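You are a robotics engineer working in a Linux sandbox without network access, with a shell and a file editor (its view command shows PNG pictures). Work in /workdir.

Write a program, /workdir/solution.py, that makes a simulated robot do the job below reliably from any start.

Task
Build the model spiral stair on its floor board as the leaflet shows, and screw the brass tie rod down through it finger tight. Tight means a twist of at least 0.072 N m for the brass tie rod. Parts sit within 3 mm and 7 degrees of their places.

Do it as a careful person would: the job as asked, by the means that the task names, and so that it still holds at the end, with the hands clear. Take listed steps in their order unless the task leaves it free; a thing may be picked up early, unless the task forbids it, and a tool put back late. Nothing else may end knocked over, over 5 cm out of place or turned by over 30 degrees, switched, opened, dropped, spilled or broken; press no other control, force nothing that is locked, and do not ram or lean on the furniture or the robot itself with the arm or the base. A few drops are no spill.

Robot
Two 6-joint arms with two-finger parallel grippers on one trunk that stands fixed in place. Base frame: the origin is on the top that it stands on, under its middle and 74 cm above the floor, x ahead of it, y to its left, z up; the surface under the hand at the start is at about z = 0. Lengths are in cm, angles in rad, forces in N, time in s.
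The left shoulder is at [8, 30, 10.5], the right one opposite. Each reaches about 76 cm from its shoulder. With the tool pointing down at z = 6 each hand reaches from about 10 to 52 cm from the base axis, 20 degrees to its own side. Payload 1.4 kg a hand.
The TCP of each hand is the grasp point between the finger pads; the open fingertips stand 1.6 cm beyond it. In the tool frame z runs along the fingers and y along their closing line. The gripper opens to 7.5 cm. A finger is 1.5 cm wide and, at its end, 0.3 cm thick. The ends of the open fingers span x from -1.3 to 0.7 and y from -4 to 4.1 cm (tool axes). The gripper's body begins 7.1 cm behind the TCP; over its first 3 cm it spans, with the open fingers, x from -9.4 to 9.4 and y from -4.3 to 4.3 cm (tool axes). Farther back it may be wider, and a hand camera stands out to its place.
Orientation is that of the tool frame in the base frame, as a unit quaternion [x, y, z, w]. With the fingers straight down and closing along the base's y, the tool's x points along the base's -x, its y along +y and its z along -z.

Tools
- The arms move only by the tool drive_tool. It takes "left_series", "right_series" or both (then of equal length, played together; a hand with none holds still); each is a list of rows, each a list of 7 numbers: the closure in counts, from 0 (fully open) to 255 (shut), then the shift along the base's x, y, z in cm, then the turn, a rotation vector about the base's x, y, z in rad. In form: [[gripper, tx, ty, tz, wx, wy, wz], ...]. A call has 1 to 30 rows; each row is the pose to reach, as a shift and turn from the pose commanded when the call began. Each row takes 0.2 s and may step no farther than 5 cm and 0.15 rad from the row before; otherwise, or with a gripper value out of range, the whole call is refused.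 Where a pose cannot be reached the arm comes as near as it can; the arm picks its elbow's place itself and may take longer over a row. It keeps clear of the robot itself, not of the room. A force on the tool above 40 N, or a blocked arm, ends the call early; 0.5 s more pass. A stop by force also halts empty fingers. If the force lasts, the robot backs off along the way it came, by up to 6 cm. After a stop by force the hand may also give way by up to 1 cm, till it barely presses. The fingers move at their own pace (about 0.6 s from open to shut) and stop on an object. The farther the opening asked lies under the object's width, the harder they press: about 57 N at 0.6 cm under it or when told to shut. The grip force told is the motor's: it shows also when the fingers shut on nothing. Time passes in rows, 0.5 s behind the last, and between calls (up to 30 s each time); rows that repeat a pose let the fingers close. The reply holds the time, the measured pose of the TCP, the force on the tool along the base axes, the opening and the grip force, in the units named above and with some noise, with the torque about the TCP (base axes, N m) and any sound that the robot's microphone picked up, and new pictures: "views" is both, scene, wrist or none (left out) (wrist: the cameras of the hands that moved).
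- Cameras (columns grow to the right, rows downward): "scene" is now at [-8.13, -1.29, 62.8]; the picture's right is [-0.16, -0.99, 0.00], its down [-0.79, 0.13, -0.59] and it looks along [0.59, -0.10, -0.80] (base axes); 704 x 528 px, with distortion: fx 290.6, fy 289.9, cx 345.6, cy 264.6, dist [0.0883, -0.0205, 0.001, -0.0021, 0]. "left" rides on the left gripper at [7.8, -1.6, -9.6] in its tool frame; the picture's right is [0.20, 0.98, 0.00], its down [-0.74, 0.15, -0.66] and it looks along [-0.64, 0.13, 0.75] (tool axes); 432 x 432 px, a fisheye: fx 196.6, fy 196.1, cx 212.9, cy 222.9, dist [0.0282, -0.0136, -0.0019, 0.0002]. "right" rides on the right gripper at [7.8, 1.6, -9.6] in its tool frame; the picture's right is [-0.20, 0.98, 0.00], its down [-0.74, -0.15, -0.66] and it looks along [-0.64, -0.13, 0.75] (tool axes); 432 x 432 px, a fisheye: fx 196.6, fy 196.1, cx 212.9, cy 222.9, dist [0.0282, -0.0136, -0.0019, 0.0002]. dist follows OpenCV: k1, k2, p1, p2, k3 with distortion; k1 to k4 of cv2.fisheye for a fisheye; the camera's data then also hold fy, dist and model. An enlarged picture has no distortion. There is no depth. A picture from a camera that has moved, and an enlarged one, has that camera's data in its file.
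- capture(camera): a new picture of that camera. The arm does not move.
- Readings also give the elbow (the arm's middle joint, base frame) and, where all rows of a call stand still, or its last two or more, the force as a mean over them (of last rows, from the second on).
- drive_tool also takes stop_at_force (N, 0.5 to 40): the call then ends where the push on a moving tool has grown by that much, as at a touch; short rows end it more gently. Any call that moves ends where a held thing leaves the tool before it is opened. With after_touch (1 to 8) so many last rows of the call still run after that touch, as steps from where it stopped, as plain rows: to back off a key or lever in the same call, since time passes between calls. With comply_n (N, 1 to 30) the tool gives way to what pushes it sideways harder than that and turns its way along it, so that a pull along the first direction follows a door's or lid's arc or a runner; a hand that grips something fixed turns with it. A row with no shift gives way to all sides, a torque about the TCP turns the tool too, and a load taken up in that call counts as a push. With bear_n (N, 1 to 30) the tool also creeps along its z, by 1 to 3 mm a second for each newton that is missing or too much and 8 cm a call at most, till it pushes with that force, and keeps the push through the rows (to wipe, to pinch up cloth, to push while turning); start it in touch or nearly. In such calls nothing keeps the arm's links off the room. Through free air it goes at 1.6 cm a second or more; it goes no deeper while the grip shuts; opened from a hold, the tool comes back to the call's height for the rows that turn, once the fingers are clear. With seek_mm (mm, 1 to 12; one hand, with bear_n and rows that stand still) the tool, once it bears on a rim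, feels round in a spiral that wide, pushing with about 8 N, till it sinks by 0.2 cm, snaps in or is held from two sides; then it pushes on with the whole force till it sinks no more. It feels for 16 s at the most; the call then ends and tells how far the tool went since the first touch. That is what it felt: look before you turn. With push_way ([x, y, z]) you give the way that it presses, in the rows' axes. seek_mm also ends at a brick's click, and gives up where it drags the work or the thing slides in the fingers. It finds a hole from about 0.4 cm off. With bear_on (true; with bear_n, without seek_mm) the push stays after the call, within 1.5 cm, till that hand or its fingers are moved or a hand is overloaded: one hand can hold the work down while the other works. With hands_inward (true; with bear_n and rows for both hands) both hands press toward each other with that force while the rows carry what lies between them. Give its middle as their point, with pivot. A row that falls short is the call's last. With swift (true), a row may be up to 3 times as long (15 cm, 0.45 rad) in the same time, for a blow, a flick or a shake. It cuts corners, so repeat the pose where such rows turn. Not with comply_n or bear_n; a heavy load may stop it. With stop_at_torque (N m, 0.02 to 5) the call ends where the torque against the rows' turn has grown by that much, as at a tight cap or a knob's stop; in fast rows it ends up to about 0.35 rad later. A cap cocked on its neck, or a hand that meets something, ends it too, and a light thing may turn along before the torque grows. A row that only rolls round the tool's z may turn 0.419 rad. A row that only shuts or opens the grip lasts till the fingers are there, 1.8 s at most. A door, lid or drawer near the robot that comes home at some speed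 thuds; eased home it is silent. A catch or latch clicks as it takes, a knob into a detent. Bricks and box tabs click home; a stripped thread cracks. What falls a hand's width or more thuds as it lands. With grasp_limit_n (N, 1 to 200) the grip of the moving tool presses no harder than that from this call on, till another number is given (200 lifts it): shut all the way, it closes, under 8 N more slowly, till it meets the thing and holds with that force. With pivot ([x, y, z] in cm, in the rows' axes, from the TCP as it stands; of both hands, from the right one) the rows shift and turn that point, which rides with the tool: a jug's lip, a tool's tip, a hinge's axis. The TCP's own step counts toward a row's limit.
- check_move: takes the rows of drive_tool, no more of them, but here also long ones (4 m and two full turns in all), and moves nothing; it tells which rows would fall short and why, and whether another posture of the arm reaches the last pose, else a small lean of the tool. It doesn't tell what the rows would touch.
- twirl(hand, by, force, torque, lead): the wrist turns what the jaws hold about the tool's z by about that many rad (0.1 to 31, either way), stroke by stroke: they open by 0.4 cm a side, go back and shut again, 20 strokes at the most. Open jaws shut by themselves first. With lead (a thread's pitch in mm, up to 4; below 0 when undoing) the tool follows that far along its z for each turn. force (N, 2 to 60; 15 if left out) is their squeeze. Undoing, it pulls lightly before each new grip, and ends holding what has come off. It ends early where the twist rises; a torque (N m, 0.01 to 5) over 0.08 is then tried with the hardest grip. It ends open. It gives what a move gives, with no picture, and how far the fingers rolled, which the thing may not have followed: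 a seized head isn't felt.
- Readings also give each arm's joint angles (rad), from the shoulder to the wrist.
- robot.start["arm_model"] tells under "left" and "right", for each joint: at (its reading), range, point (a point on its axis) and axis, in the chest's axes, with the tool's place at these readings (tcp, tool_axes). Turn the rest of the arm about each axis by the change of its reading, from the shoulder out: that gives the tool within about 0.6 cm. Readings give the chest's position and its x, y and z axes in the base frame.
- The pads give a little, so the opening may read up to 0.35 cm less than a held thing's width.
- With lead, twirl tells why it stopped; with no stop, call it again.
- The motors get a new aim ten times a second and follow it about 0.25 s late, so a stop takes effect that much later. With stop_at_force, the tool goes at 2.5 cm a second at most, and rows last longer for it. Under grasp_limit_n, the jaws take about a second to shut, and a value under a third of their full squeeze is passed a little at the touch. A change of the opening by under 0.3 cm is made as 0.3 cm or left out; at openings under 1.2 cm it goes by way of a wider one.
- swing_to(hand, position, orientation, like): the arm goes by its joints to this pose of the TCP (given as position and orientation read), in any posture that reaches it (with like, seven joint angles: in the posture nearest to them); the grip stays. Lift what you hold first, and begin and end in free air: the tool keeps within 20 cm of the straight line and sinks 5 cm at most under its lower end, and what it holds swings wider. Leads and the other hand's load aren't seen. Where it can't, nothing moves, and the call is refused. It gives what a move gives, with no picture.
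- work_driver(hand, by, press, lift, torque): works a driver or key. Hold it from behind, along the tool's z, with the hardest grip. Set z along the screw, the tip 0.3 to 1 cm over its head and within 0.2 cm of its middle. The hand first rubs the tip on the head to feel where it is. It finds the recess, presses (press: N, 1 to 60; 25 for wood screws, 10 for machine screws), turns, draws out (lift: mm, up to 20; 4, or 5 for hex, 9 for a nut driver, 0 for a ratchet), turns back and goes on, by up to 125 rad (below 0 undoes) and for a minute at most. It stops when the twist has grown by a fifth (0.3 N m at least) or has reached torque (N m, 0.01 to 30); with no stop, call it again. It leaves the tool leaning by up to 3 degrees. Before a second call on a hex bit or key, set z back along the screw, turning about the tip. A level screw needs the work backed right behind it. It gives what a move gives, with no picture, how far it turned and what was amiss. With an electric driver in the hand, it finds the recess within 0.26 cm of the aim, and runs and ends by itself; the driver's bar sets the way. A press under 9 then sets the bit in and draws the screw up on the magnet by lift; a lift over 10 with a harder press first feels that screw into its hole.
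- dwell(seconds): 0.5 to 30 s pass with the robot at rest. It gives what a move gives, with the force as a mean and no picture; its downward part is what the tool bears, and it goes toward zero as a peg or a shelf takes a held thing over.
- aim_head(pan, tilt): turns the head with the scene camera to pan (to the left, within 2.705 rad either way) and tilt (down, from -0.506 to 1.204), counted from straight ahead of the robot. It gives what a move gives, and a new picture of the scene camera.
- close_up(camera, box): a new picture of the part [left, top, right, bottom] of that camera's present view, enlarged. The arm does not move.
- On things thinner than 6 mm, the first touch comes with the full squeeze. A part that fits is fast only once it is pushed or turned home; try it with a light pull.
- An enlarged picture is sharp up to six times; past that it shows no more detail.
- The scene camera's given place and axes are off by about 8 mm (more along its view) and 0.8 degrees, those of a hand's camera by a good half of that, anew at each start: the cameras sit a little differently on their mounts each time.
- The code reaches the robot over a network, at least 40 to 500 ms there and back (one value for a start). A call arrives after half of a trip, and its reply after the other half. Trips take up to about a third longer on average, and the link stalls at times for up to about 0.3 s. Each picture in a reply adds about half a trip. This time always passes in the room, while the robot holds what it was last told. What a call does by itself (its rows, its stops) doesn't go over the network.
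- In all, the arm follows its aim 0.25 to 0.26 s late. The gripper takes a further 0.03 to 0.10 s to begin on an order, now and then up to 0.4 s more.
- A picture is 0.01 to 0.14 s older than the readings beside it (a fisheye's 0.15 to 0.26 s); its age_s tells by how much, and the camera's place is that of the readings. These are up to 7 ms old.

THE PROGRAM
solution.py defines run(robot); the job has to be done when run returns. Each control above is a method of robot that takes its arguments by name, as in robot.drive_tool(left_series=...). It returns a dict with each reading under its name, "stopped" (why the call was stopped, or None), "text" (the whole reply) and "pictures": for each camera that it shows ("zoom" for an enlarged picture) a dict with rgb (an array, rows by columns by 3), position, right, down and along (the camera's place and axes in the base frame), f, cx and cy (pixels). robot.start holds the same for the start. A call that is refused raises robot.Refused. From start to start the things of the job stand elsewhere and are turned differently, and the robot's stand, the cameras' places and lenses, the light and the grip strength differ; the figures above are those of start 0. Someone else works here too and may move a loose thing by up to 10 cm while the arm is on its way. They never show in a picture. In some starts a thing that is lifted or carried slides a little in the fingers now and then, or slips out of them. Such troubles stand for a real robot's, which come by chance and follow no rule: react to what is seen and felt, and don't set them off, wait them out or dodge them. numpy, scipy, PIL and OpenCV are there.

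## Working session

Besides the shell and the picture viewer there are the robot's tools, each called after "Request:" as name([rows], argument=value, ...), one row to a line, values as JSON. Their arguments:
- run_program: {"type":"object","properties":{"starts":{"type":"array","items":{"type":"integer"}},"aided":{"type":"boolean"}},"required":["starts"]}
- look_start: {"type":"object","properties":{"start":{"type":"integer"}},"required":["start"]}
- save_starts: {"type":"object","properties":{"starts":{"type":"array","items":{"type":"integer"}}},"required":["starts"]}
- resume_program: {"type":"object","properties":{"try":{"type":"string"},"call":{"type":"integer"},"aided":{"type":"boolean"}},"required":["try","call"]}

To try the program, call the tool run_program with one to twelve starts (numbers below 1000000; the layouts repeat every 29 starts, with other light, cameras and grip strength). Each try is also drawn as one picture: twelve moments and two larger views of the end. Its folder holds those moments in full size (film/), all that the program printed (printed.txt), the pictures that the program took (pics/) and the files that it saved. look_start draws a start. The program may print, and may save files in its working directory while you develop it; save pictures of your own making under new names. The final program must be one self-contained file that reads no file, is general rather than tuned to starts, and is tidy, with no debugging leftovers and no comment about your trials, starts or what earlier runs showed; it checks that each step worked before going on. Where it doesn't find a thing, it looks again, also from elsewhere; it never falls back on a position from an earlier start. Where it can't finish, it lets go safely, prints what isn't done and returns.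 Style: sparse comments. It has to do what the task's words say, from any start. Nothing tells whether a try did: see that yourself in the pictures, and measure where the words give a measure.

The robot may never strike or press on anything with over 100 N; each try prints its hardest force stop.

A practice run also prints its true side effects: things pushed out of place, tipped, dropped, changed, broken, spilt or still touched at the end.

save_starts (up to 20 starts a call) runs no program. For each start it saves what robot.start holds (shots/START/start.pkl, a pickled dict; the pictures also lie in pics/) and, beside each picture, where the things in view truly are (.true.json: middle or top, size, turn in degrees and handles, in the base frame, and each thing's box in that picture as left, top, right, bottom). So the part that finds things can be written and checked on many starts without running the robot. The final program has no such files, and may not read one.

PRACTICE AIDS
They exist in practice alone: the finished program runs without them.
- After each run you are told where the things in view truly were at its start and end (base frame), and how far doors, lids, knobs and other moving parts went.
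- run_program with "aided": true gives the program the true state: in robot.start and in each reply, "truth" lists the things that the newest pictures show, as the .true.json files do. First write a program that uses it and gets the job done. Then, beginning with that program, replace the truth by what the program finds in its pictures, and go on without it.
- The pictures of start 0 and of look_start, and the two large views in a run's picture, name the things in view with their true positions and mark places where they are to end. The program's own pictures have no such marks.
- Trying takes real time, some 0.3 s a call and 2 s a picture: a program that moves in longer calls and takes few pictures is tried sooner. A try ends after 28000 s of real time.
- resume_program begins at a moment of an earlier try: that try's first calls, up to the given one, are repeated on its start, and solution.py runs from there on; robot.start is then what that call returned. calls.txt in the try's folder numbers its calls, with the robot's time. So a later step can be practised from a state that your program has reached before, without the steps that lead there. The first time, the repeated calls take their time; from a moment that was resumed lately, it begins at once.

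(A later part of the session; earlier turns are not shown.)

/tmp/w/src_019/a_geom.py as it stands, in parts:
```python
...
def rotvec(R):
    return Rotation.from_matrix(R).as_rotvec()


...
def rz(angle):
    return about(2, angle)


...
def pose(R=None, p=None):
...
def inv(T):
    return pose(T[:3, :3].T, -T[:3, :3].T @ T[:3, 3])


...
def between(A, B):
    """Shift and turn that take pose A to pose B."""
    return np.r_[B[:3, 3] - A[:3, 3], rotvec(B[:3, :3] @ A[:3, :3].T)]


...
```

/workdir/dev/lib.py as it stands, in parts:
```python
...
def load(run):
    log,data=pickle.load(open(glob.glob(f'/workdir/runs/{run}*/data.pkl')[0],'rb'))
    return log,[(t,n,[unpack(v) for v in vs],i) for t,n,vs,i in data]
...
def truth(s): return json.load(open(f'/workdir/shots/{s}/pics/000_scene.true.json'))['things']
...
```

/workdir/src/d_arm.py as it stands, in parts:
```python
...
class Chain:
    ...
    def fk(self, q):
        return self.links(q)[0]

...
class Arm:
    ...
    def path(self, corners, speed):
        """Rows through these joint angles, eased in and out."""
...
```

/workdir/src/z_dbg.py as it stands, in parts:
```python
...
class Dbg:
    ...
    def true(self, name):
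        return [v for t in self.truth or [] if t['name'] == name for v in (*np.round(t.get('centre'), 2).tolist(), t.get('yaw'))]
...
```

View /workdir/runs/020_start1/film.png

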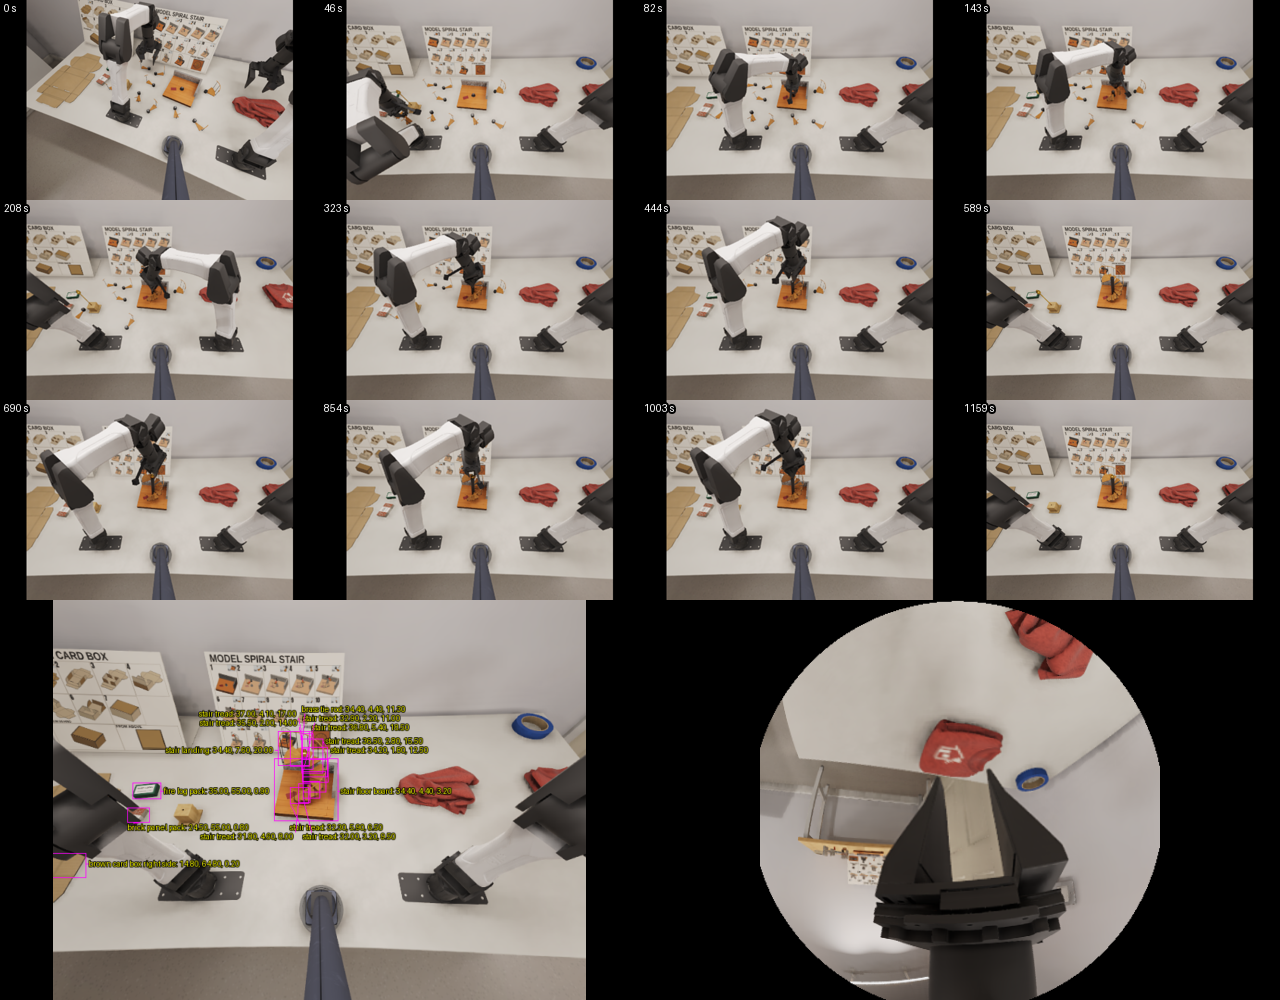

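```bash
cd /workdir; grep -E "sight knob" runs/020_start1/log.txt | tail -12 | cut -c1-220; ls runs/020_start1 | grep -E "d07[2-4]"; ls runs/020_start1 | wc -l; python3 dev/mont.py /tmp/w/m.jpg 2 800 runs/020_start1/d0739_knob.jpg runs/020_start1/d0731_knob.jpg runs/020_start1/d0745_column.jpg runs/020_start1/d0744_level.jpg; cat dev/mont.py
```

```text
[637 893s] sight knob [-0.    0.    0.42] in hand [0.38 0.27 1.9 ] 0.784 0.687 innov [ 0.67 -0.08  0.79 -0.11 -0.07 -0.22]
[662 955s] sight knob [ 0.   -0.    0.19] in hand [0.23 0.13 1.88] 0.857 0.761 innov [-0.15  0.17 -0.91  0.03 -0.04 -0.3 ]
[669 972s] sight knob [-0.   -0.    0.18] in hand [0.26 0.22 1.81] 0.859 0.722 innov [ 0.16  0.07 -0.4   0.02 -0.03 -0.36]
[676 990s] sight knob [ 0.   -0.    0.16] in hand [0.18 0.07 1.77] 0.849 0.771 innov [-0.11 -0.18 -0.06  0.01 -0.1  -0.36]
[684 1009s] sight knob [-0.    0.    0.15] in hand [0.22 0.07 1.7 ] 0.833 0.789 innov [-0.06 -0.09 -0.06  0.12 -0.14 -0.4 ]
[691 1028s] sight knob [-0.    0.    0.13] in hand [0.35 0.03 1.74] 0.841 0.8 innov [-0.26 -0.02 -0.1   0.09 -0.11 -0.35]
[700 1051s] sight knob [-0.   -0.    0.11] in hand [0.2 0.1 1.7] 0.846 0.758 innov [ 0.13  0.09 -0.05  0.07 -0.12 -0.37]
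[709 1070s] sight knob [-0.    0.    0.09] in hand [0.3  0.14 1.75] 0.847 0.787 innov [ 0.28  0.18 -0.06  0.06 -0.11 -0.34]
[716 1090s] sight knob [ 0.   -0.    0.06] in hand [0.17 0.2  1.88] 0.851 0.684 innov [-0.41 -0.06 -0.03  0.01 -0.04 -0.44]
[724 1108s] sight knob [-0.    0.    0.05] in hand [0.24 0.09 1.79] 0.854 0.761 innov [ 0.11  0.02 -0.08  0.15 -0.11 -0.24]
[731 1127s] sight knob [-0.    0.    0.03] in hand [0.18 0.02 1.93] 0.852 0.759 innov [ 0.03 -0.09 -0.02  0.13 -0.14 -0.12]
[739 1148s] sight knob [-0.    0.   -0.06] in hand [ 0.24 -0.04  1.86] 0.809 0.379 innov [-0.2   0.74  0.22 -0.17 -0.27  0.78]
d0724_knob.jpg
d0731_knob.jpg
d0739_knob.jpg
d0743_find.jpg
d0744_level.jpg
d0745_column.jpg
176
import sys, cv2, numpy as np
out, cols, size = sys.argv[1], int(sys.argv[2]), int(sys.argv[3])
ims=[]
for f in sys.argv[4:]:
    im=cv2.imread(f); s=size/max(im.shape[:2])
    im=cv2.resize(im,None,fx=s,fy=s,interpolation=cv2.INTER_AREA if s<1 else cv2.INTER_CUBIC)
    cv2.putText(im,f.split('/')[-1][:-4],(3,14),0,0.45,(0,255,255),1)
    ims.append(im)
H=max(i.shape[0] for i in ims); W=max(i.shape[1] for i in ims)
ims=[np.pad(i,((0,H-i.shape[0]),(0,W-i.shape[1]),(0,0))) for i in ims]
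while len(ims)%cols: ims.append(np.zeros_like(ims[0]))
cv2.imwrite(out,np.vstack([np.hstack(ims[i:i+cols]) for i in range(0,len(ims),cols)]))
```

View /tmp/w/m.jpg

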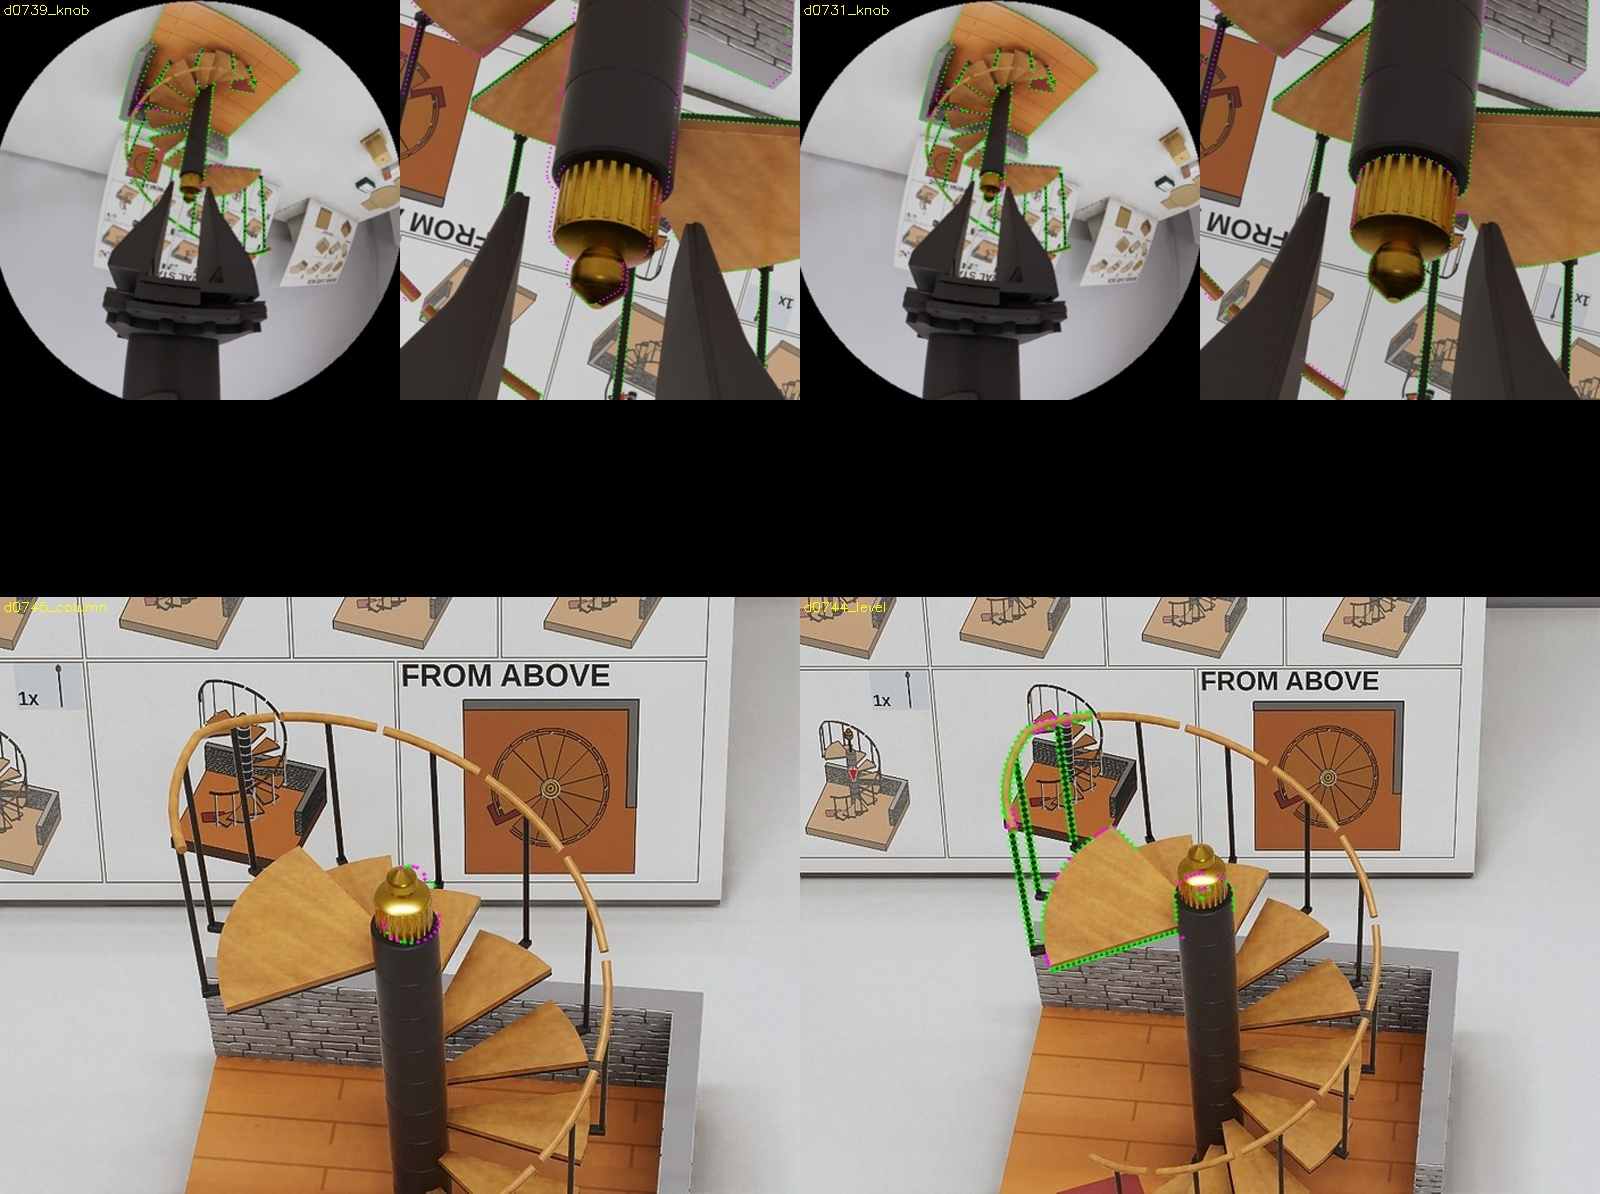

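```bash
cd /workdir; f() { awk -F'[[ ]' -v a=$2 -v b=$3 '$2>=a && $2<=b' runs/020_start$1/log.txt | grep -v -E "detect|STATE|plan \[" | cut -c1-210; }; f 1 180 189; echo ...; f 1 224 233; echo ...; f 1 412 454 | grep -v -E "pulse|   top"
```

```text
[180 224s] check every row is in reach
[183 226s] near [ 0.45 -0.46 -0.03 -0.3   0.35 -0.65] 0.94
[184 228s]     settle [ 0.21 -1.02  0.39 -0.74 -0.26  0.44]
[185 230s]       pulse [ 0.   -4.48  0.    0.    0.   11.97] got [ -1.67 -13.36  -0.14  -0.17  -0.47  14.06] slack [ 0.   33.91  0.    0.    0.   18.86]
[185 230s]     settle [-0.49  0.65 -1.1   0.28  0.1  -0.39]
[186 231s] TEXT left hand out of reach, approached as far as the arm can: row 1 (row 1: the arm would meet the robot's body; short by 0.4 cm and 0.035 rad)
[187 232s]       pulse [ 1.82  9.24  0.    0.    0.   -1.55] got [-1.76  2.49  0.3  -0.05 -0.03  0.31] slack [11.   23.6   0.    0.    0.   14.08]
[187 232s]     settle [-0.57  0.26 -0.75  0.14  0.03 -0.51]
[188 233s] gripped 1.9 28.0 [ 0.63  0.03  0.75 -0.11 -0.1   0.51]
...
[225 284s]     settle [ 0.15  0.2   2.39 -0.44 -0.22 -0.21]
[226 285s]       pulse [ 0.   -6.52  0.    0.    0.   -3.33] got [-0.76  0.09 -0.03  0.29 -0.33 -6.15] slack [ 0.   19.51  0.    0.    0.   17.08]
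[226 285s]     settle [-0.22  0.01  2.41 -0.42 -0.1   0.07]
[227 287s]       pulse [ 0.   -6.59  0.    0.    0.    3.49] got [-0.18 -4.7  -1.68  0.72  0.01  5.56] slack [ 0.   25.51  0.    0.    0.   20.8 ]
[227 287s]     settle [-0.18  0.05  0.23 -0.24  0.03 -0.23]
[229 287s]    top [ 0.44 -0.08 -0.29 -0.2   0.    0.03]
[229 287s] sight: part in seat [-0.69  0.48  8.73  0.49 -0.73 -0.67] 0.582 0.816 innov [ 0.04  0.31 -0.19 -0.12 -0.09  0.25] F [-1.7  0.5 -1.5]
[229 287s]     settle [-0.22 -0.78  0.27  0.08  0.46 -0.49]
[230 290s]       pulse [ 0.    0.    0.    0.   -4.76 -6.45] got [ 0.26 -0.28  0.35 -0.56  0.24 -8.06] slack [ 0.    0.    0.    0.   15.68 15.38]
[230 290s]     settle [-0.58 -0.67  0.25  0.1   0.69 -0.07]
[231 291s]       pulse [ 0.    0.    0.    0.   -4.42  2.18] got [ 0.46  0.26 -0.36  1.16 -6.03  1.09] slack [ 0.    0.    0.    0.   20.69 19.55]
[231 291s]     settle [ 0.49  0.22  0.08  0.33  0.41 -0.01]
[233 291s]    top [ 0.32  0.09 -0.26 -0.28  0.03 -0.02]
[233 291s] sight: part in seat [ 2.58 -1.26  6.01 -4.73  7.1  -3.13] 0.535 0.803 innov [ 0.01  0.08  0.24 -0.06  0.06 -0.12] F [-0.4 -0.8 -1.1]
[233 291s]     settle [ 0.08  2.9   2.99 -8.04 -0.73  4.68]
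[233 291s] SETBACK row 1 steps farther than a row can; nothing moved _answer:54 < call:68 < call:672 < send:748 < follow:781 < pulse:838 < settle:824 < poise:1619 < place:1654 < advance:2123 < work:2147
...
[412 516s]     settle [-1.25 -1.28 -0.59 -0.03  0.08 -0.11]
[414 519s] gripped 1.89 26.4 [-0.52  0.61  0.34 -0.02 -0.18  0.07]
[417 521s] in hand [-0.96 -0.61  0.37 -0.04  0.03 -0.38] 0.904 1.89
[417 521s] route right 2 [[26.0, -7.0, 21.0], [15.0, -1.0, 10.0]]
[420 527s] in hand [ 0.97  0.02 -0.24 -0.22  0.03 -0.1 ] 0.798 1.89
[425 535s] glance innovation [-1.42 -0.7  -3.52 -0.29 -0.36  0.22] 1 1
[425 535s] CHOSE left landing [ 15.14  -0.78   0.   -12.44   0.     0.  ] grasp yaw -108.0 tilt 0.42 False
[425 535s] route right 1 [[23.0, -56.0, 25.0]]
[426 542s] route left 2 [[22.0, 12.0, 17.0], [15.0, -0.0, 10.0]]
[429 551s] glance innovation [ 1.17 12.97 -2.47  1.54 -2.33 -0.09] 1 1
[430 551s] check every row is in reach
[433 554s] near [ 2.04  1.37 -0.32  0.52  0.08  0.14] 0.935
[434 556s]     settle [ 0.78  0.08 -0.41 -0.87 -0.07 -0.24]
[435 557s] gripped 1.9 26.9 [-0.74 -0.25  0.41  0.84  0.26  0.24]
[438 560s] in hand [-1.56  3.65  0.66 -0.14  0.6  -0.64] 0.869 1.9
[438 560s] route left 2 [[26.0, -1.0, 23.0], [33.0, 4.0, 22.0]]
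[441 566s] sight: part in seat [ 4.25 18.86 24.7   0.68 -1.59 -0.78] 0.863 0.826 innov [ 3.05 10.63 -1.29  1.22 -0.69  0.49] F [ 0.8  0.6 -0.4]
[443 570s]     settle [-0.72  0.25 -1.03 -0.2   0.02 -0.35]
[444 571s]     settle [-1.23 -0.26 -0.92 -0.29  0.14  0.03]
[445 572s]     settle [ 0.64  0.54 -0.66 -0.14 -0.27  0.05]
[446 574s]     settle [-0.07 -0.32 -0.68 -0.52  0.07 -0.07]
[448 574s] sight: part in seat [ 0.01  0.66  9.77  0.02 -0.5   0.19] 0.838 0.831 innov [-0.43  0.05  0.28  0.08  0.12 -0.01] F [ 0.7 -0.5  1.8]
[449 576s]       lower 0.6 [ 0.  16.3  0.   0.   0.   0. ] got [-0.16 24.72  0.69  0.03  0.27 -0.02]
[451 576s] sight: part in seat [-0.77 -2.53  0.3   0.2  -0.61 -1.75] 0.826 0.822 innov [ 0.18  0.06 -0.13  0.39  0.31  0.12] F [ 1.2 -2.7  0.4]
[454 578s] sight: part in seat [-0.19 -0.31  1.22 -0.23  6.08  4.53] 0.886 0.849 innov [ 0.26 -0.28 -0.2  -0.39 -0.52 -0.14] F [ 0.5 -0.6  1.3]
[454 578s] SETBACK the landing does not sit place:1671 < advance:2123 < work:2147
```

```bash
cd /workdir; R=runs/020_start1; ls $R | grep -E "d0(21|22|23|45|46)"; python3 dev/mont.py /tmp/w/m.jpg 2 800 $R/d0229_sight.jpg $R/d0233_sight.jpg $R/d0451_sight.jpg $R/d0454_sight.jpg
```

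```text
d0211_near.jpg
d0219_held.jpg
d0223_sight.jpg
d0229_sight.jpg
d0233_sight.jpg
d0451_sight.jpg
d0454_sight.jpg
d0458_find.jpg
d0459_level.jpg
d0460_column.jpg
d0461_find.jpg
d0463_rack.jpg
d0465_rod.jpg
```

View /tmp/w/m.jpg

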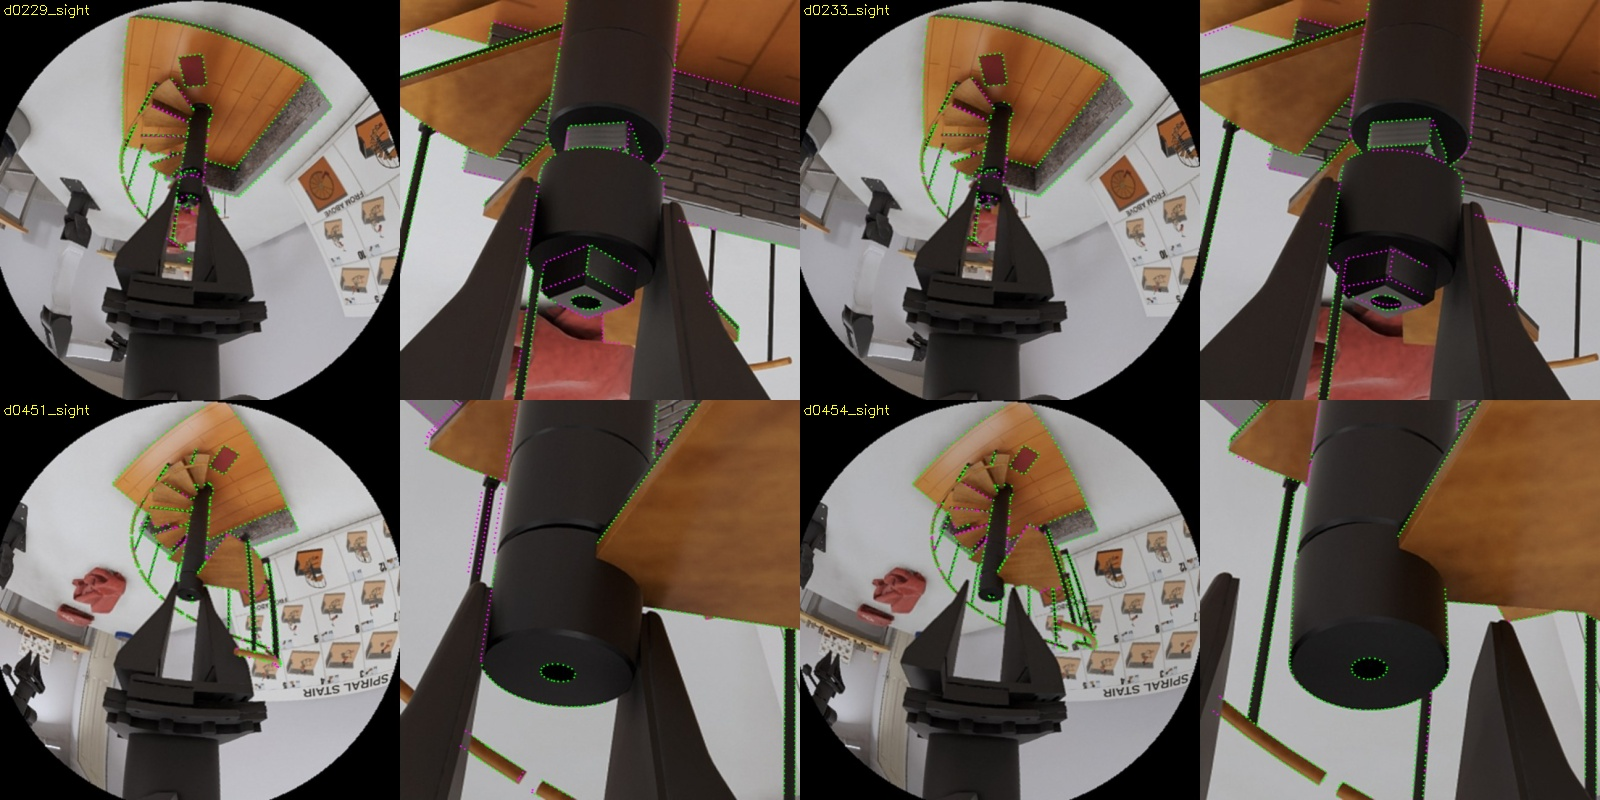

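```bash
cd /workdir; f() { awk -F'[[ ]' -v a=$2 -v b=$3 '$2>=a && $2<=b' runs/020_start$1/log.txt | grep -v -E "STATE|plan \[" | cut -c1-210; }; f 1 455 462 | grep -v detect; echo; f 5 0 60 | grep -v -E "settle|pulse|detect"; echo ...; f 5 113 226 | grep -v -E "settle|pulse|detect|   top|lower"
```

```text
[455 583s] route left 2 [[20.0, 34.0, 28.0], [23.0, 52.0, 25.0]]
[458 589s] floor board [34.77  2.62 -0.04 -6.52  0.02  0.6 ] 1.447
[459 589s] stack level 9 [ 0.63  1.2   0.   -0.47 -0.    0.13] 0.899 527
[460 589s] rod in column [34.77  2.62  4.79 -6.52  0.    0.  ] 0.103 7
[461 589s] rod in its stand [26.35 37.22 -0.18 -0.97 -0.77  1.05] 1.641
[461 589s] parts []
[461 589s] rod plan 15.342 left tilt 0.9 yaw 10.0
[461 589s] route left 1 [[22.0, 36.0, 21.0]]

[1 0s] mount left [-0.05  0.51 -0.06  0.15  0.1  -0.06] 0.935
[5 2s] mount left [-0.01  0.08  0.1   0.12  0.21 -0.02] 0.847
[7 7s] mount right [-0.7  -0.34  0.93 -0.02  0.14  0.01] 0.978
[11 9s] mount right [ 0.03  0.02 -0.06 -0.08  0.17  0.05] 0.756
[15 15s] floor board [27.53 -8.9  -0.64  5.06  0.04 -0.54] 1.849
[16 15s] stack level 0 [ 1.04 -1.72  0.   -0.01 -0.02  0.75] 0.057 12
[16 15s] leaflet 0.867 [53.28 -5.    0.   -1.    0.    0.  ]
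[17 15s] rod in its stand [ 25.73  19.93  -0.14 179.75  -0.85   0.1 ] 1.61
[23 15s] parts [('l', 48.0, -27.0, -93.0), ('t', 43.0, 2.0, 80.0), ('t', 25.0, -30.0, -151.0), ('t', 37.0, -34.0, 149.0), ('t', 37.0, 5.0, 80.0), ('t', 26.0, -23.0, -161.0), ('t', 28.0, 11.0, -154.0), ('t', 18.
[23 15s] CHOSE left tread [  27.58   10.9     0.   -154.33    0.      0.  ] grasp yaw 180.0 tilt 0.42 False
[23 15s] route left 1 [[26.0, -11.0, 13.0]]
[25 28s] seek stair [ 2.3  22.83 -6.36  2.26  1.31 -3.67] 0.926
[25 28s] route left 1 [[27.0, 11.0, 10.0]]
[27 34s] glance innovation [-12.51   2.7    1.78   3.42   1.06   0.73] 3 3
[28 34s] check every row is in reach
[31 37s] near [ 1.04 -0.01 -0.47 -0.    0.2  -0.12] 0.942
[33 40s] gripped 1.9 28.1 [-0.06 -0.67  0.18 -0.68 -0.21 -0.24]
[36 43s] in hand [ 0.95  0.82 -0.93 -0.75 -0.06 -1.54] 0.858 1.88
[36 43s] route left 1 [[26.0, -10.0, 11.0]]
[39 47s] sight: part in seat [ 5.88 15.7  59.09  0.07 -0.98  2.41] 0.841 0.987 innov [-3.7   6.77 -1.92  2.65 -0.31 -0.02] F [-0.5  1.5 -1.3]
[47 57s] sight: part in seat [ 1.22 -0.39  9.94  0.03  0.77  0.6 ] 0.907 0.949 innov [ 0.12  0.86  0.07 -0.18  0.13  0.  ] F [-1.   2.6 -0.8]
[52 62s] sight: part in seat [-0.51 -0.31  9.6   0.28  0.29 -0.45] 0.902 0.953 innov [ 0.35 -0.19 -0.06  0.06 -0.02  0.1 ] F [0.9 0.5 0.4]
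[53 64s]       lower 0.6 [ 0.   13.57  0.    0.    0.    0.  ] got [ 1.31  8.42  0.49 -0.53  0.26  0.34]
[54 66s]       lower 0.577 [ 0.   13.06  0.    0.    0.    0.  ] got [ 0.62  4.17  0.   -1.17 -0.81  0.48]
[55 67s]       lower 0.397 [0. 9. 0. 0. 0. 0.] got [ 1.32  0.11  0.09 -0.39 -0.22 -0.2 ]
[57 67s] sight: part in seat [-0.12 -0.3   4.41  0.2  -0.19 -0.15] 0.898 0.944 innov [ 0.86  0.66  0.47 -0.07 -0.04  0.15] F [ 0.4 -0.1 -0.3]
[58 70s]       lower -0.459 [ -0.   -10.38  -0.    -0.    -0.    -0.  ] got [-1.45 -4.57 -0.26 -0.2   0.51 -0.14]
...
[113 136s] CHOSE right tread [ 36.99 -33.51   0.   149.41   0.     0.  ] grasp yaw 168.0 tilt 0.42 False
[113 136s] route left 1 [[23.0, 56.0, 24.0]]
[114 144s] route right 1 [[26.0, -6.0, 13.0]]
[116 149s] seek stair [-7.48 38.34  6.71  3.73 -3.1   1.87] 0.932
[116 149s] route right 1 [[36.0, -33.0, 10.0]]
[118 153s] part moved [ 47.91 -26.65   0.   -93.15   0.     0.  ] [ 46.31 -24.43   0.   -93.28   0.     0.  ]
[118 153s] part moved [ 36.99 -33.51   0.   149.41   0.     0.  ] [ 35.67 -31.43   0.   149.16   0.     0.  ]
[118 153s] CHOSE right tread [  25.81  -22.66    0.   -161.01    0.      0.  ] grasp yaw -96.0 tilt 0.42 False
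[118 153s] route right 2 [[29.0, -30.0, 14.0], [26.0, -23.0, 10.0]]
[121 163s] part moved [  25.34  -29.86    0.   -150.5     0.      0.  ] [  21.43  -27.34    0.   -153.55    0.      0.  ]
[121 163s] part moved [  25.81  -22.66    0.   -161.01    0.      0.  ] [  22.06  -19.77    0.   -169.14    0.      0.  ]
[121 163s] CHOSE right tread [  22.06  -19.77    0.   -169.14    0.      0.  ] grasp yaw -96.0 tilt 0.56 False
[121 163s] route right 2 [[25.0, -25.0, 14.0], [22.0, -21.0, 10.0]]
[123 169s] SETBACK a tread is gone pick:1515 < step:1694 < advance:2112 < work:2147
[124 172s] route right 1 [[21.0, -51.0, 26.0]]
[128 179s] floor board [27.54 -8.91 -0.02  4.98 -0.06 -0.37] 1.67
[129 179s] stack level 2 [-3.28  0.24 -0.   -0.   -0.   -0.09] 0.107 26
[130 179s] stack level 1 [-0.66 -0.32 -0.    0.09 -0.01  0.29] 0.924 206
[131 179s] rod in its stand [25.72 19.92 -0.09 -0.25 -0.87  0.08] 1.617
[137 179s] parts [('l', 48.0, -27.0, -93.0), ('t', 43.0, 2.0, 80.0), ('t', 25.0, -30.0, -150.0), ('t', 37.0, -34.0, 149.0), ('t', 26.0, -23.0, -161.0), ('t', 18.0, 10.0, 107.0), ('t', 42.0, -16.0, 50.0), ('t', 
[137 179s] CHOSE right tread [  25.81  -22.67    0.   -160.98    0.      0.  ] grasp yaw -96.0 tilt 0.42 False
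[137 179s] route right 1 [[26.0, -23.0, 10.0]]
[140 192s] part moved [  25.34  -29.86    0.   -150.46    0.      0.  ] [  21.47  -27.29    0.   -153.75    0.      0.  ]
[140 192s] part moved [  25.81  -22.67    0.   -160.98    0.      0.  ] [  22.13  -19.71    0.   -170.52    0.      0.  ]
[140 192s] CHOSE right tread [  22.13  -19.71    0.   -170.52    0.      0.  ] grasp yaw -96.0 tilt 0.56 False
[140 192s] route right 2 [[25.0, -25.0, 14.0], [22.0, -21.0, 10.0]]
[142 198s] glance innovation [-5.19  2.87  2.4  -0.52 -0.84  0.01] 1 1
[142 198s] SETBACK a tread is gone pick:1515 < step:1694 < advance:2112 < work:2147
[142 198s] route right 1 [[21.0, -50.0, 26.0]]
[146 206s] floor board [27.54 -8.91  0.    4.98 -0.05 -0.37] 1.682
[147 206s] stack level 2 [-3.32  0.25 -0.   -0.   -0.   -0.03] 0.102 25
[148 206s] stack level 1 [-0.65 -0.32 -0.    0.09 -0.01  0.28] 0.92 206
[149 206s] rod in its stand [25.72 19.92 -0.1  -0.25 -0.86  0.08] 1.607
[155 206s] parts [('l', 48.0, -27.0, -93.0), ('t', 43.0, 2.0, 80.0), ('t', 25.0, -30.0, -150.0), ('t', 37.0, -34.0, 149.0), ('t', 26.0, -23.0, -161.0), ('t', 18.0, 10.0, 107.0), ('t', 42.0, -16.0, 50.0), ('t', 
[155 206s] CHOSE right tread [  25.81  -22.66    0.   -160.97    0.      0.  ] grasp yaw -96.0 tilt 0.42 False
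[155 206s] route right 1 [[26.0, -23.0, 10.0]]
[158 219s] part moved [  25.35  -29.87    0.   -150.47    0.      0.  ] [  20.77  -26.79    0.   -152.47    0.      0.  ]
[158 219s] part moved [  25.81  -22.66    0.   -160.97    0.      0.  ] [  21.44  -19.07    0.   -169.56    0.      0.  ]
[158 219s] CHOSE right tread [ 37.02 -33.52   0.   149.43   0.     0.  ] grasp yaw 168.0 tilt 0.42 False
[158 219s] route right 2 [[31.0, -27.0, 13.0], [37.0, -33.0, 10.0]]
[161 230s] part moved [ 47.92 -26.66   0.   -93.15   0.     0.  ] [ 45.95 -24.16   0.   -93.25   0.     0.  ]
[161 230s] part moved [ 37.02 -33.52   0.   149.43   0.     0.  ] [ 35.21 -31.32   0.   149.1    0.     0.  ]
[161 230s] CHOSE right tread [ 35.21 -31.32   0.   149.1    0.     0.  ] grasp yaw 180.0 tilt 0.42 False
[161 230s] route right 1 [[35.0, -31.0, 10.0]]
[163 234s] glance innovation [ 1.29 -1.76 -0.7  -1.01 -0.5  -0.19] 2 2
[164 234s] check every row is in reach
[167 237s] near [-0.41  0.71 -1.04 -1.12 -1.04  0.05] 0.945
[169 240s] gripped 1.9 28.1 [ 0.91  0.03  0.16  0.29 -0.07 -0.14]
[172 243s] in hand [ 0.42  0.08 -0.18  0.12  0.1   0.79] 0.933 1.9
[172 243s] route right 2 [[32.0, -18.0, 14.0], [28.0, -11.0, 11.0]]
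[175 248s] sight: part in seat [ 3.56 15.56 39.73 -1.49  0.48 -9.01] 0.853 0.458 innov [  9.87 -12.62   5.34  -6.57  -6.27  -1.22] F [ 0.5  1.2 -0.7]
[175 248s] SETBACK the tread or its seat is not to be seen sight:1606 < place:1645 < advance:2123 < work:2147
[177 253s] route right 1 [[21.0, -51.0, 26.0]]
[180 258s] floor board [27.54 -8.91  0.    5.   -0.04 -0.42] 1.631
[181 258s] stack level 2 [-3.21  0.41 -0.    0.   -0.   -5.36] 0.102 20
[182 258s] stack level 1 [-0.65 -0.32 -0.    0.09 -0.01  0.27] 0.911 204
[183 258s] rod in its stand [25.72 19.92 -0.11 -0.24 -0.85  0.09] 1.609
[189 258s] parts [('l', 48.0, -27.0, -93.0), ('t', 43.0, 2.0, 80.0), ('t', 25.0, -30.0, -150.0), ('t', 26.0, -23.0, -161.0), ('t', 18.0, 10.0, 107.0), ('t', 42.0, -16.0, 50.0), ('t', 11.0, 15.0, -165.0)]
[191 258s] in hand [-0.09 -0.36 -0.16  0.06 -0.05 -0.01] 0.903 1.9
[191 258s] route right 1 [[28.0, -11.0, 11.0]]
[194 267s] seek stair [ 16.76 -10.52  -0.84  -2.01  -4.49   0.2 ] 0.967
[194 267s] sight: part in seat [-0.68 24.55 34.44  0.35  2.28 -3.89] 0.863 0.881 innov [-0.13 -0.1  -0.23 -0.14  0.16 -0.  ] F [-1.5  0.5  0.7]
[199 272s] sight: part in seat [-0.13 -0.85  7.83  0.39  0.59  0.64] 0.92 0.893 innov [-0.07  0.22 -0.52  0.44  0.11  0.3 ] F [-1.  -0.6 -0.3]
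[202 275s] sight: part in seat [-0.11 -0.81  8.89  0.37  0.77  0.66] 0.915 0.901 innov [-0.37  0.09  0.11  0.02  0.03  0.02] F [-0.4  0.3  0.6]
[206 278s] sight: part in seat [-0.17 -0.19  9.01  0.04  0.83  0.56] 0.917 0.885 innov [ 0.2   0.36 -0.11  0.    0.02  0.03] F [-0.6 -0.1 -0.6]
[210 282s] sight: part in seat [ 0.33  0.02  0.05  0.08 -0.89  0.33] 0.909 0.899 innov [ 0.1  -0.11 -0.46  0.02  0.09 -0.03] F [-1.4 -1.5  0.3]
[213 284s] sight: part in seat [ 0.26  0.04 -0.08  0.02  0.07  0.75] 0.923 0.929 innov [ 0.32 -0.31 -0.17  0.02 -0.05 -0.07] F [-0.3  0.3 -0.3]
[213 284s] SEATED 2 0.019
[214 286s] CHOSE right tread [  25.81  -22.66    0.   -160.99    0.      0.  ] grasp yaw 168.0 tilt 0.42 False
[214 286s] route right 2 [[28.0, -19.0, 11.0], [25.0, -23.0, 10.0]]
[216 292s] glance innovation [ 3.87 -5.08  1.02  0.41 -0.51 -0.51] 2 2
[217 292s] check every row is in reach
[220 295s] near [-0.3   1.28 -1.29 -0.22  0.39  0.15] 0.869
[224 301s] gripped 1.93 26.4 [-0.46 -0.12  0.44 -0.36 -0.28 -0.17]
[225 303s] STOPPED stopped in row 5 (right hand): the held thing left the tool; the commanded pose is now the measured one
[226 304s] SETBACK stopped in row 5 (right hand): the held thing left the tool; the commanded pose is now the measured one send:755 < follow:781 < line:803 < pick:1546 < step:1694 < advance:2112 < work:2147
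[226 304s] Traceback (most recent call last):
```

```bash
cd /workdir; cat dev/lib.py; ls dev; ls runs; python3 - <<'E'
import sys; sys.path.insert(0,'dev')
import pickle
log,data=pickle.load(open('runs/020_start5/data.pkl','rb'))
print(log[24][0], {k:v for k,v in log[24][2].items() if k!='text'})
print(log[24][2]['text'][:900])
import json,glob
print(sorted(glob.glob('runs/020_start5/pics/*'))[:8])
E
```

```text
import glob,os
for f in ['a_geom.py','b_vis.py','c_models.py','c_search.py','d_arm.py']+sorted(os.path.basename(x) for x in glob.glob('/workdir/src/[ef]_*.py'))+['z_dbg.py']: exec(compile(open('/workdir/src/'+f).read(),f,'exec'))
def unpack(d):
    v=View.__new__(View); v.__dict__.update(d); v.rgb=cv2.imdecode(d['rgb'],1).astype(np.float32); return v
def load(run):
    log,data=pickle.load(open(glob.glob(f'/workdir/runs/{run}*/data.pkl')[0],'rb'))
    return log,[(t,n,[unpack(v) for v in vs],i) for t,n,vs,i in data]
def show(T): return np.r_[T[:3, 3], np.degrees([heading(T), math.atan2(T[0, 2], T[2, 2]), math.atan2(T[1, 2], T[2, 2])])]
U=np.array([10,10,10,57.3,57.3,57.3])
os.makedirs('/tmp/w',exist_ok=True); os.chdir('/tmp/w')
import json
from PIL import Image
def rawpic(path):
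    p=json.load(open(path+'.json')); p=p.get('camera',p) if isinstance(p.get('camera'),dict) else p
    p['rgb']=np.array(Image.open(path+'.png').convert('RGB')); return p
def pic(run,name,cam='scene'):
    d=glob.glob(f'/workdir/runs/{run}')[0]+'/pics/'
    return View(rawpic(d+name),table_colour(rawpic(d+'000_'+cam)['rgb']))
def truth(s): return json.load(open(f'/workdir/shots/{s}/pics/000_scene.true.json'))['things']
import sys; DBG.out=sys.stdout
F1.pkl
P1.pkl
P2.pkl
an1.py
an10.py
an2.py
an3.py
an4.py
an5.py
an6.py
an7.py
an8.py
an9.py
ba.py
base0.py
base1.py
cal2.py
calib.py
dbg.py
exp1.py
exp2.py
exp3.py
head.py
kin.py
lib.py
mod0.py
mod1.py
mont.py
t.py
undef.py
vis.py
001_start0
003_start0
004_start0
005_start0
006_start0
007_start0
008_start0
008_start1
008_start10
008_start11
008_start2
008_start3
008_start4
008_start5
008_start6
008_start7
008_start8
008_start9
009_start0
010_start0
011_start0
012_start0
013_start0
014_start0
015_start0
016_start0
017_start0
018_start0
019_start1
019_start3
020_start1
020_start2
020_start4
020_start5
capture {'stopped': None, 'taken': ''}
taken
['runs/020_start5/pics/000_left.json', 'runs/020_start5/pics/000_left.png', 'runs/020_start5/pics/000_right.json', 'runs/020_start5/pics/000_right.png', 'runs/020_start5/pics/000_scene.json', 'runs/020_start5/pics/000_scene.png', 'runs/020_start5/pics/001_left.json', 'runs/020_start5/pics/001_left.png']
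```

```bash
cd /workdir; cat > dev/an11.py <<'E'
import sys; sys.path.insert(0,'/workdir/dev')
from lib import *
BOARDS={'1':(34.3,4.5,-6),'2':(32.5,-8,0),'4':(32.5,12,0),'5':(27.6,-9.7,5),'3':None}
def gather(run):
    s=run.split('start')[1]
    log,data=pickle.load(open(f'/workdir/runs/{run}/data.pkl','rb'))
    first=pickle.load(open(f'/workdir/shots/{s}/start.pkl','rb'))
    class L: pass
    link=L(); link.now=dict(first)
    arms={k:Arm(link,k) for k in ('left','right')}
    b=[t for t in truth(s) if t['name']=='stair floor board'][0]
    Bt=pose(rz(np.radians(b['yaw']+90)),[b['centre'][0],b['centre'][1],0])
    out=[]; i=0
    for tag,n,vs,info in data:
        if 'B' not in info: continue
        while i<n: link.now={**link.now,**log[i][2]}; i+=1
        side=[l[1]['camera'] for l in log[:n] if l[0] in('capture','close_up') and l[1]['camera']!='scene'][-1]
        out.append((side,tag,n,arms[side].joints,Bt@inv(info['B']),info['gap']))
    return arms,out
if __name__=='__main__':
  for run in sys.argv[1:]:
    arms,out=gather(run); print(run); last=None
    for side,tag,n,q,T,gap in out:
        if last is not None and np.abs(q-last).max()<0.25: continue
        last=q
        told=arms[side].chain.fk(q)
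        print(side[0],tag[:8].ljust(8),n,q,'off',(T[:3,3]-told[:3,3])*10,'lean tool',np.degrees(rotvec(told[:3,:3].T@T[:3,:3])),'base',np.degrees(between(told,T)[3:]))
E
python3 dev/an11.py 020_start5 020_start2 | cut -c1-200; python3 -c "
import json; print([ (t['name'],t['centre'],t['yaw']) for t in json.load(open('/workdir/shots/5/pics/000_scene.true.json'))['things']][:3])"
```

```text
020_start5
l sight    39 [1.19 0.59 1.09 1.13 1.9  0.73] off [ 1.92 12.42 -8.2 ] lean tool [-0.56  3.39  4.43] base [ 3.61  2.21 -3.68]
l sight    47 [1.15 0.52 1.4  0.86 1.87 0.69] off [ 2.19 13.46 -8.13] lean tool [-0.36  3.43  4.33] base [ 3.41  2.22 -3.76]
l sight    100 [1.18 0.65 0.97 1.28 1.98 1.1 ] off [ 1.13 12.29 -8.18] lean tool [-1.52  3.    4.56] base [ 3.52  2.75 -3.48]
l sight    106 [1.16 0.57 1.27 1.04 1.97 1.09] off [ 1.03 12.5  -8.04] lean tool [-1.68  2.97  4.51] base [ 3.64  2.66 -3.42]
r sight    175 [ 0.67 -0.1   2.    0.89  1.67  0.04] off [-20.02  21.27  17.33] lean tool [ 4.6  -4.42 -1.92] base [-1.68 -6.42  0.55]
020_start2
r sight    43 [0.78 0.08 1.8  1.02 1.94 1.02] off [-0.19 -8.83 -4.34] lean tool [ 2.31  1.71 -0.92] base [-1.9   2.34 -0.09]
r sight    75 [ 0.57  0.11  1.74  1.04  1.2  -0.86] off [ 0.28 -8.96 -2.68] lean tool [-1.55  1.73  1.13] base [-1.58  2.03 -0.29]
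r sight    83 [ 0.64  0.09  1.92  0.79  1.26 -0.81] off [  0.99 -10.43  -3.95] lean tool [-1.99  1.94  0.84] base [-1.77  2.3   0.03]
r sight    129 [0.76 0.09 1.77 0.94 1.86 0.58] off [-0.73 -9.45 -4.55] lean tool [ 1.29  2.34 -0.73] base [-1.75  2.15  0.01]
l sight    163 [ 0.91  0.63  1.01  1.15  1.34 -0.58] off [-2.03  8.03 -3.9 ] lean tool [ 0.89  1.88 -2.79] base [1.78 2.04 2.19]
l sight    212 [ 0.96  0.56  1.04  1.09  1.59 -0.03] off [-3.39  6.07 -4.57] lean tool [ 0.15  2.45 -2.18] base [1.38 2.22 1.98]
r sight    249 [0.69 0.27 1.35 1.28 1.72 0.69] off [ 0.15 -8.78 -3.09] lean tool [ 1.58  2.5  -0.35] base [-1.59  2.52  0.01]
l sight    279 [ 0.92  0.54  0.97  1.23  1.46 -0.26] off [-3.22  6.53 -3.46] lean tool [ 0.77  1.95 -2.33] base [1.2  2.24 1.83]
r sight    327 [ 0.7   0.11  1.47  1.15  1.41 -0.31] off [ 0.74 -9.82 -4.99] lean tool [-0.76  2.74  0.39] base [-1.95  2.1   0.02]
l sight    393 [1.01 0.63 0.6  1.47 1.65 0.11] off [-4.47  5.05 -3.97] lean tool [-0.31  1.73 -2.19] base [0.86 1.57 2.16]
r sightrod 437 [ 0.47  0.07  0.9   1.4   0.99 -0.51] off [-1.61 -6.41 -6.55] lean tool [-0.34  1.96  1.5 ] base [-1.37  1.99 -0.63]
r knob     512 [ 0.63 -0.26  1.73  0.94  1.4  -0.19] off [-0.68 -8.89 -8.27] lean tool [-0.33  2.15  0.31] base [-1.37  1.71 -0.01]
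r knob     518 [ 0.46  0.12  1.41  1.35  0.87 -1.18] off [ 0.72 -7.93 -2.39] lean tool [-1.29  0.5   1.8 ] base [-0.86  2.05 -0.45]
r knob     521 [ 0.59 -0.14  1.74  0.9   1.22 -0.49] off [-0.63 -9.02 -7.03] lean tool [-0.91  1.95  0.57] base [-1.41  1.72  0.09]
r knob     524 [ 0.77 -0.2   1.78  0.83  1.7   0.12] off [-1.2  -8.52 -8.37] lean tool [ 0.35  2.3  -0.88] base [-1.99  1.45  0.38]
r knob     527 [ 0.91 -0.06  1.63  1.04  2.12  0.76] off [-0.25 -8.03 -7.23] lean tool [ 2.32  1.45 -1.36] base [-2.64  1.45 -0.52]
r knob     530 [ 0.48  0.09  1.44  1.32  0.91 -1.19] off [-0.3  -7.36 -2.96] lean tool [-1.49  0.53  1.56] base [-0.9   2.01 -0.23]Traceback (most recent call last):
  File "<string>", line 2, in <module>
    import json; print([ (t['name'],t['centre'],t['yaw']) for t in json.load(open('/workdir/shots/5/pics/000_scene.true.json'))['things']][:3])
                                                ~^^^^^^^
KeyError: 'yaw'
```

```bash
cd /workdir; grep -E "part moved|new part|explore|restage" runs/020_start[124]/log.txt | cut -c15-150 | head -24; python3 - <<'E'
import pickle,numpy as np
for r in ('019_start3','020_start4','020_start5'):
    log,data=pickle.load(open(f'runs/{r}/data.pkl','rb'))
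    for i,(n,a,rep) in enumerate(log):
        if rep.get('stopped') and 'left the tool' in rep['stopped']:
            side=[k for k in a if k.endswith('_series')][0][:-7]
            print(r,i,side,'t',log[i-1][2]['t'],rep['t'],'pos',log[i-1][2][side+'_position'],rep[side+'_position'],'gap',rep[side+'_finger_gap'],[round(x[3],1) for x in a[side+'_series']]); print('  ',rep['text'][:200].replace('\n',' | '), [l for l in rep['text'].split('\n') if 'ound' in l])
E
```

```text
1/log.txt:[403 498s] restage landing [ 38.91 -11.67   0.   -91.42   0.     0.  ] 8.471 [ 15.14  -0.78   0.   -12.44   0.     0.  ] 151
4/log.txt:[411 520s] restage landing [ 47.45  -2.74   0.   -96.26   0.     0.  ] 8.753 [12.12  1.62  0.   46.08  0.    0.  ] 151
019_start3 483 right t 697.6 700.3 pos [28.54, -27.45, 2.53] [28.31, -27.53, 10.43] gap 0.03 [1.3, 2.4, 4.0, 5.6, 7.2, 8.3, 8.8, 8.8, 8.8, 8.0]
   t: 700.3 | left_position: [22.91, 53.6, 24.92] | left_orientation: [-0.446, 0.866, 0.104, 0.2] | left_contact_force: [0.5, 0.0, -0.5] | left_wrist_torque: [-0.02, -0.03, 0.01] | left_finger_gap: 3.3 | left_grippe []
020_start4 259 left t 336.6 338.5 pos [19.81, 8.79, 1.91] [19.69, 9.05, 7.94] gap 0.0 [1.4, 2.5, 4.1, 5.7, 7.3, 8.4, 8.9, 8.9, 8.9, 8.0]
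   t: 338.5 | left_position: [19.69, 9.05, 7.94] | left_orientation: [0.546, 0.813, -0.108, 0.171] | left_contact_force: [1.0, 1.1, -1.8] | left_wrist_torque: [-0.07, -0.03, -0.05] | left_finger_gap: 0.0 | left_grip []
020_start5 224 right t 300.9 302.8 pos [25.71, -24.43, 1.21] [25.68, -24.47, 6.95] gap 0.0 [1.3, 2.3, 4.0, 5.6, 7.2, 8.2, 8.8, 8.8, 8.8, 8.0]
   t: 302.8 | left_position: [23.02, 53.62, 25.13] | left_orientation: [-0.445, 0.867, 0.102, 0.2] | left_contact_force: [-0.5, 0.5, 0.2] | left_wrist_torque: [0.0, 0.01, -0.04] | left_finger_gap: 3.3 | left_gripper []
```

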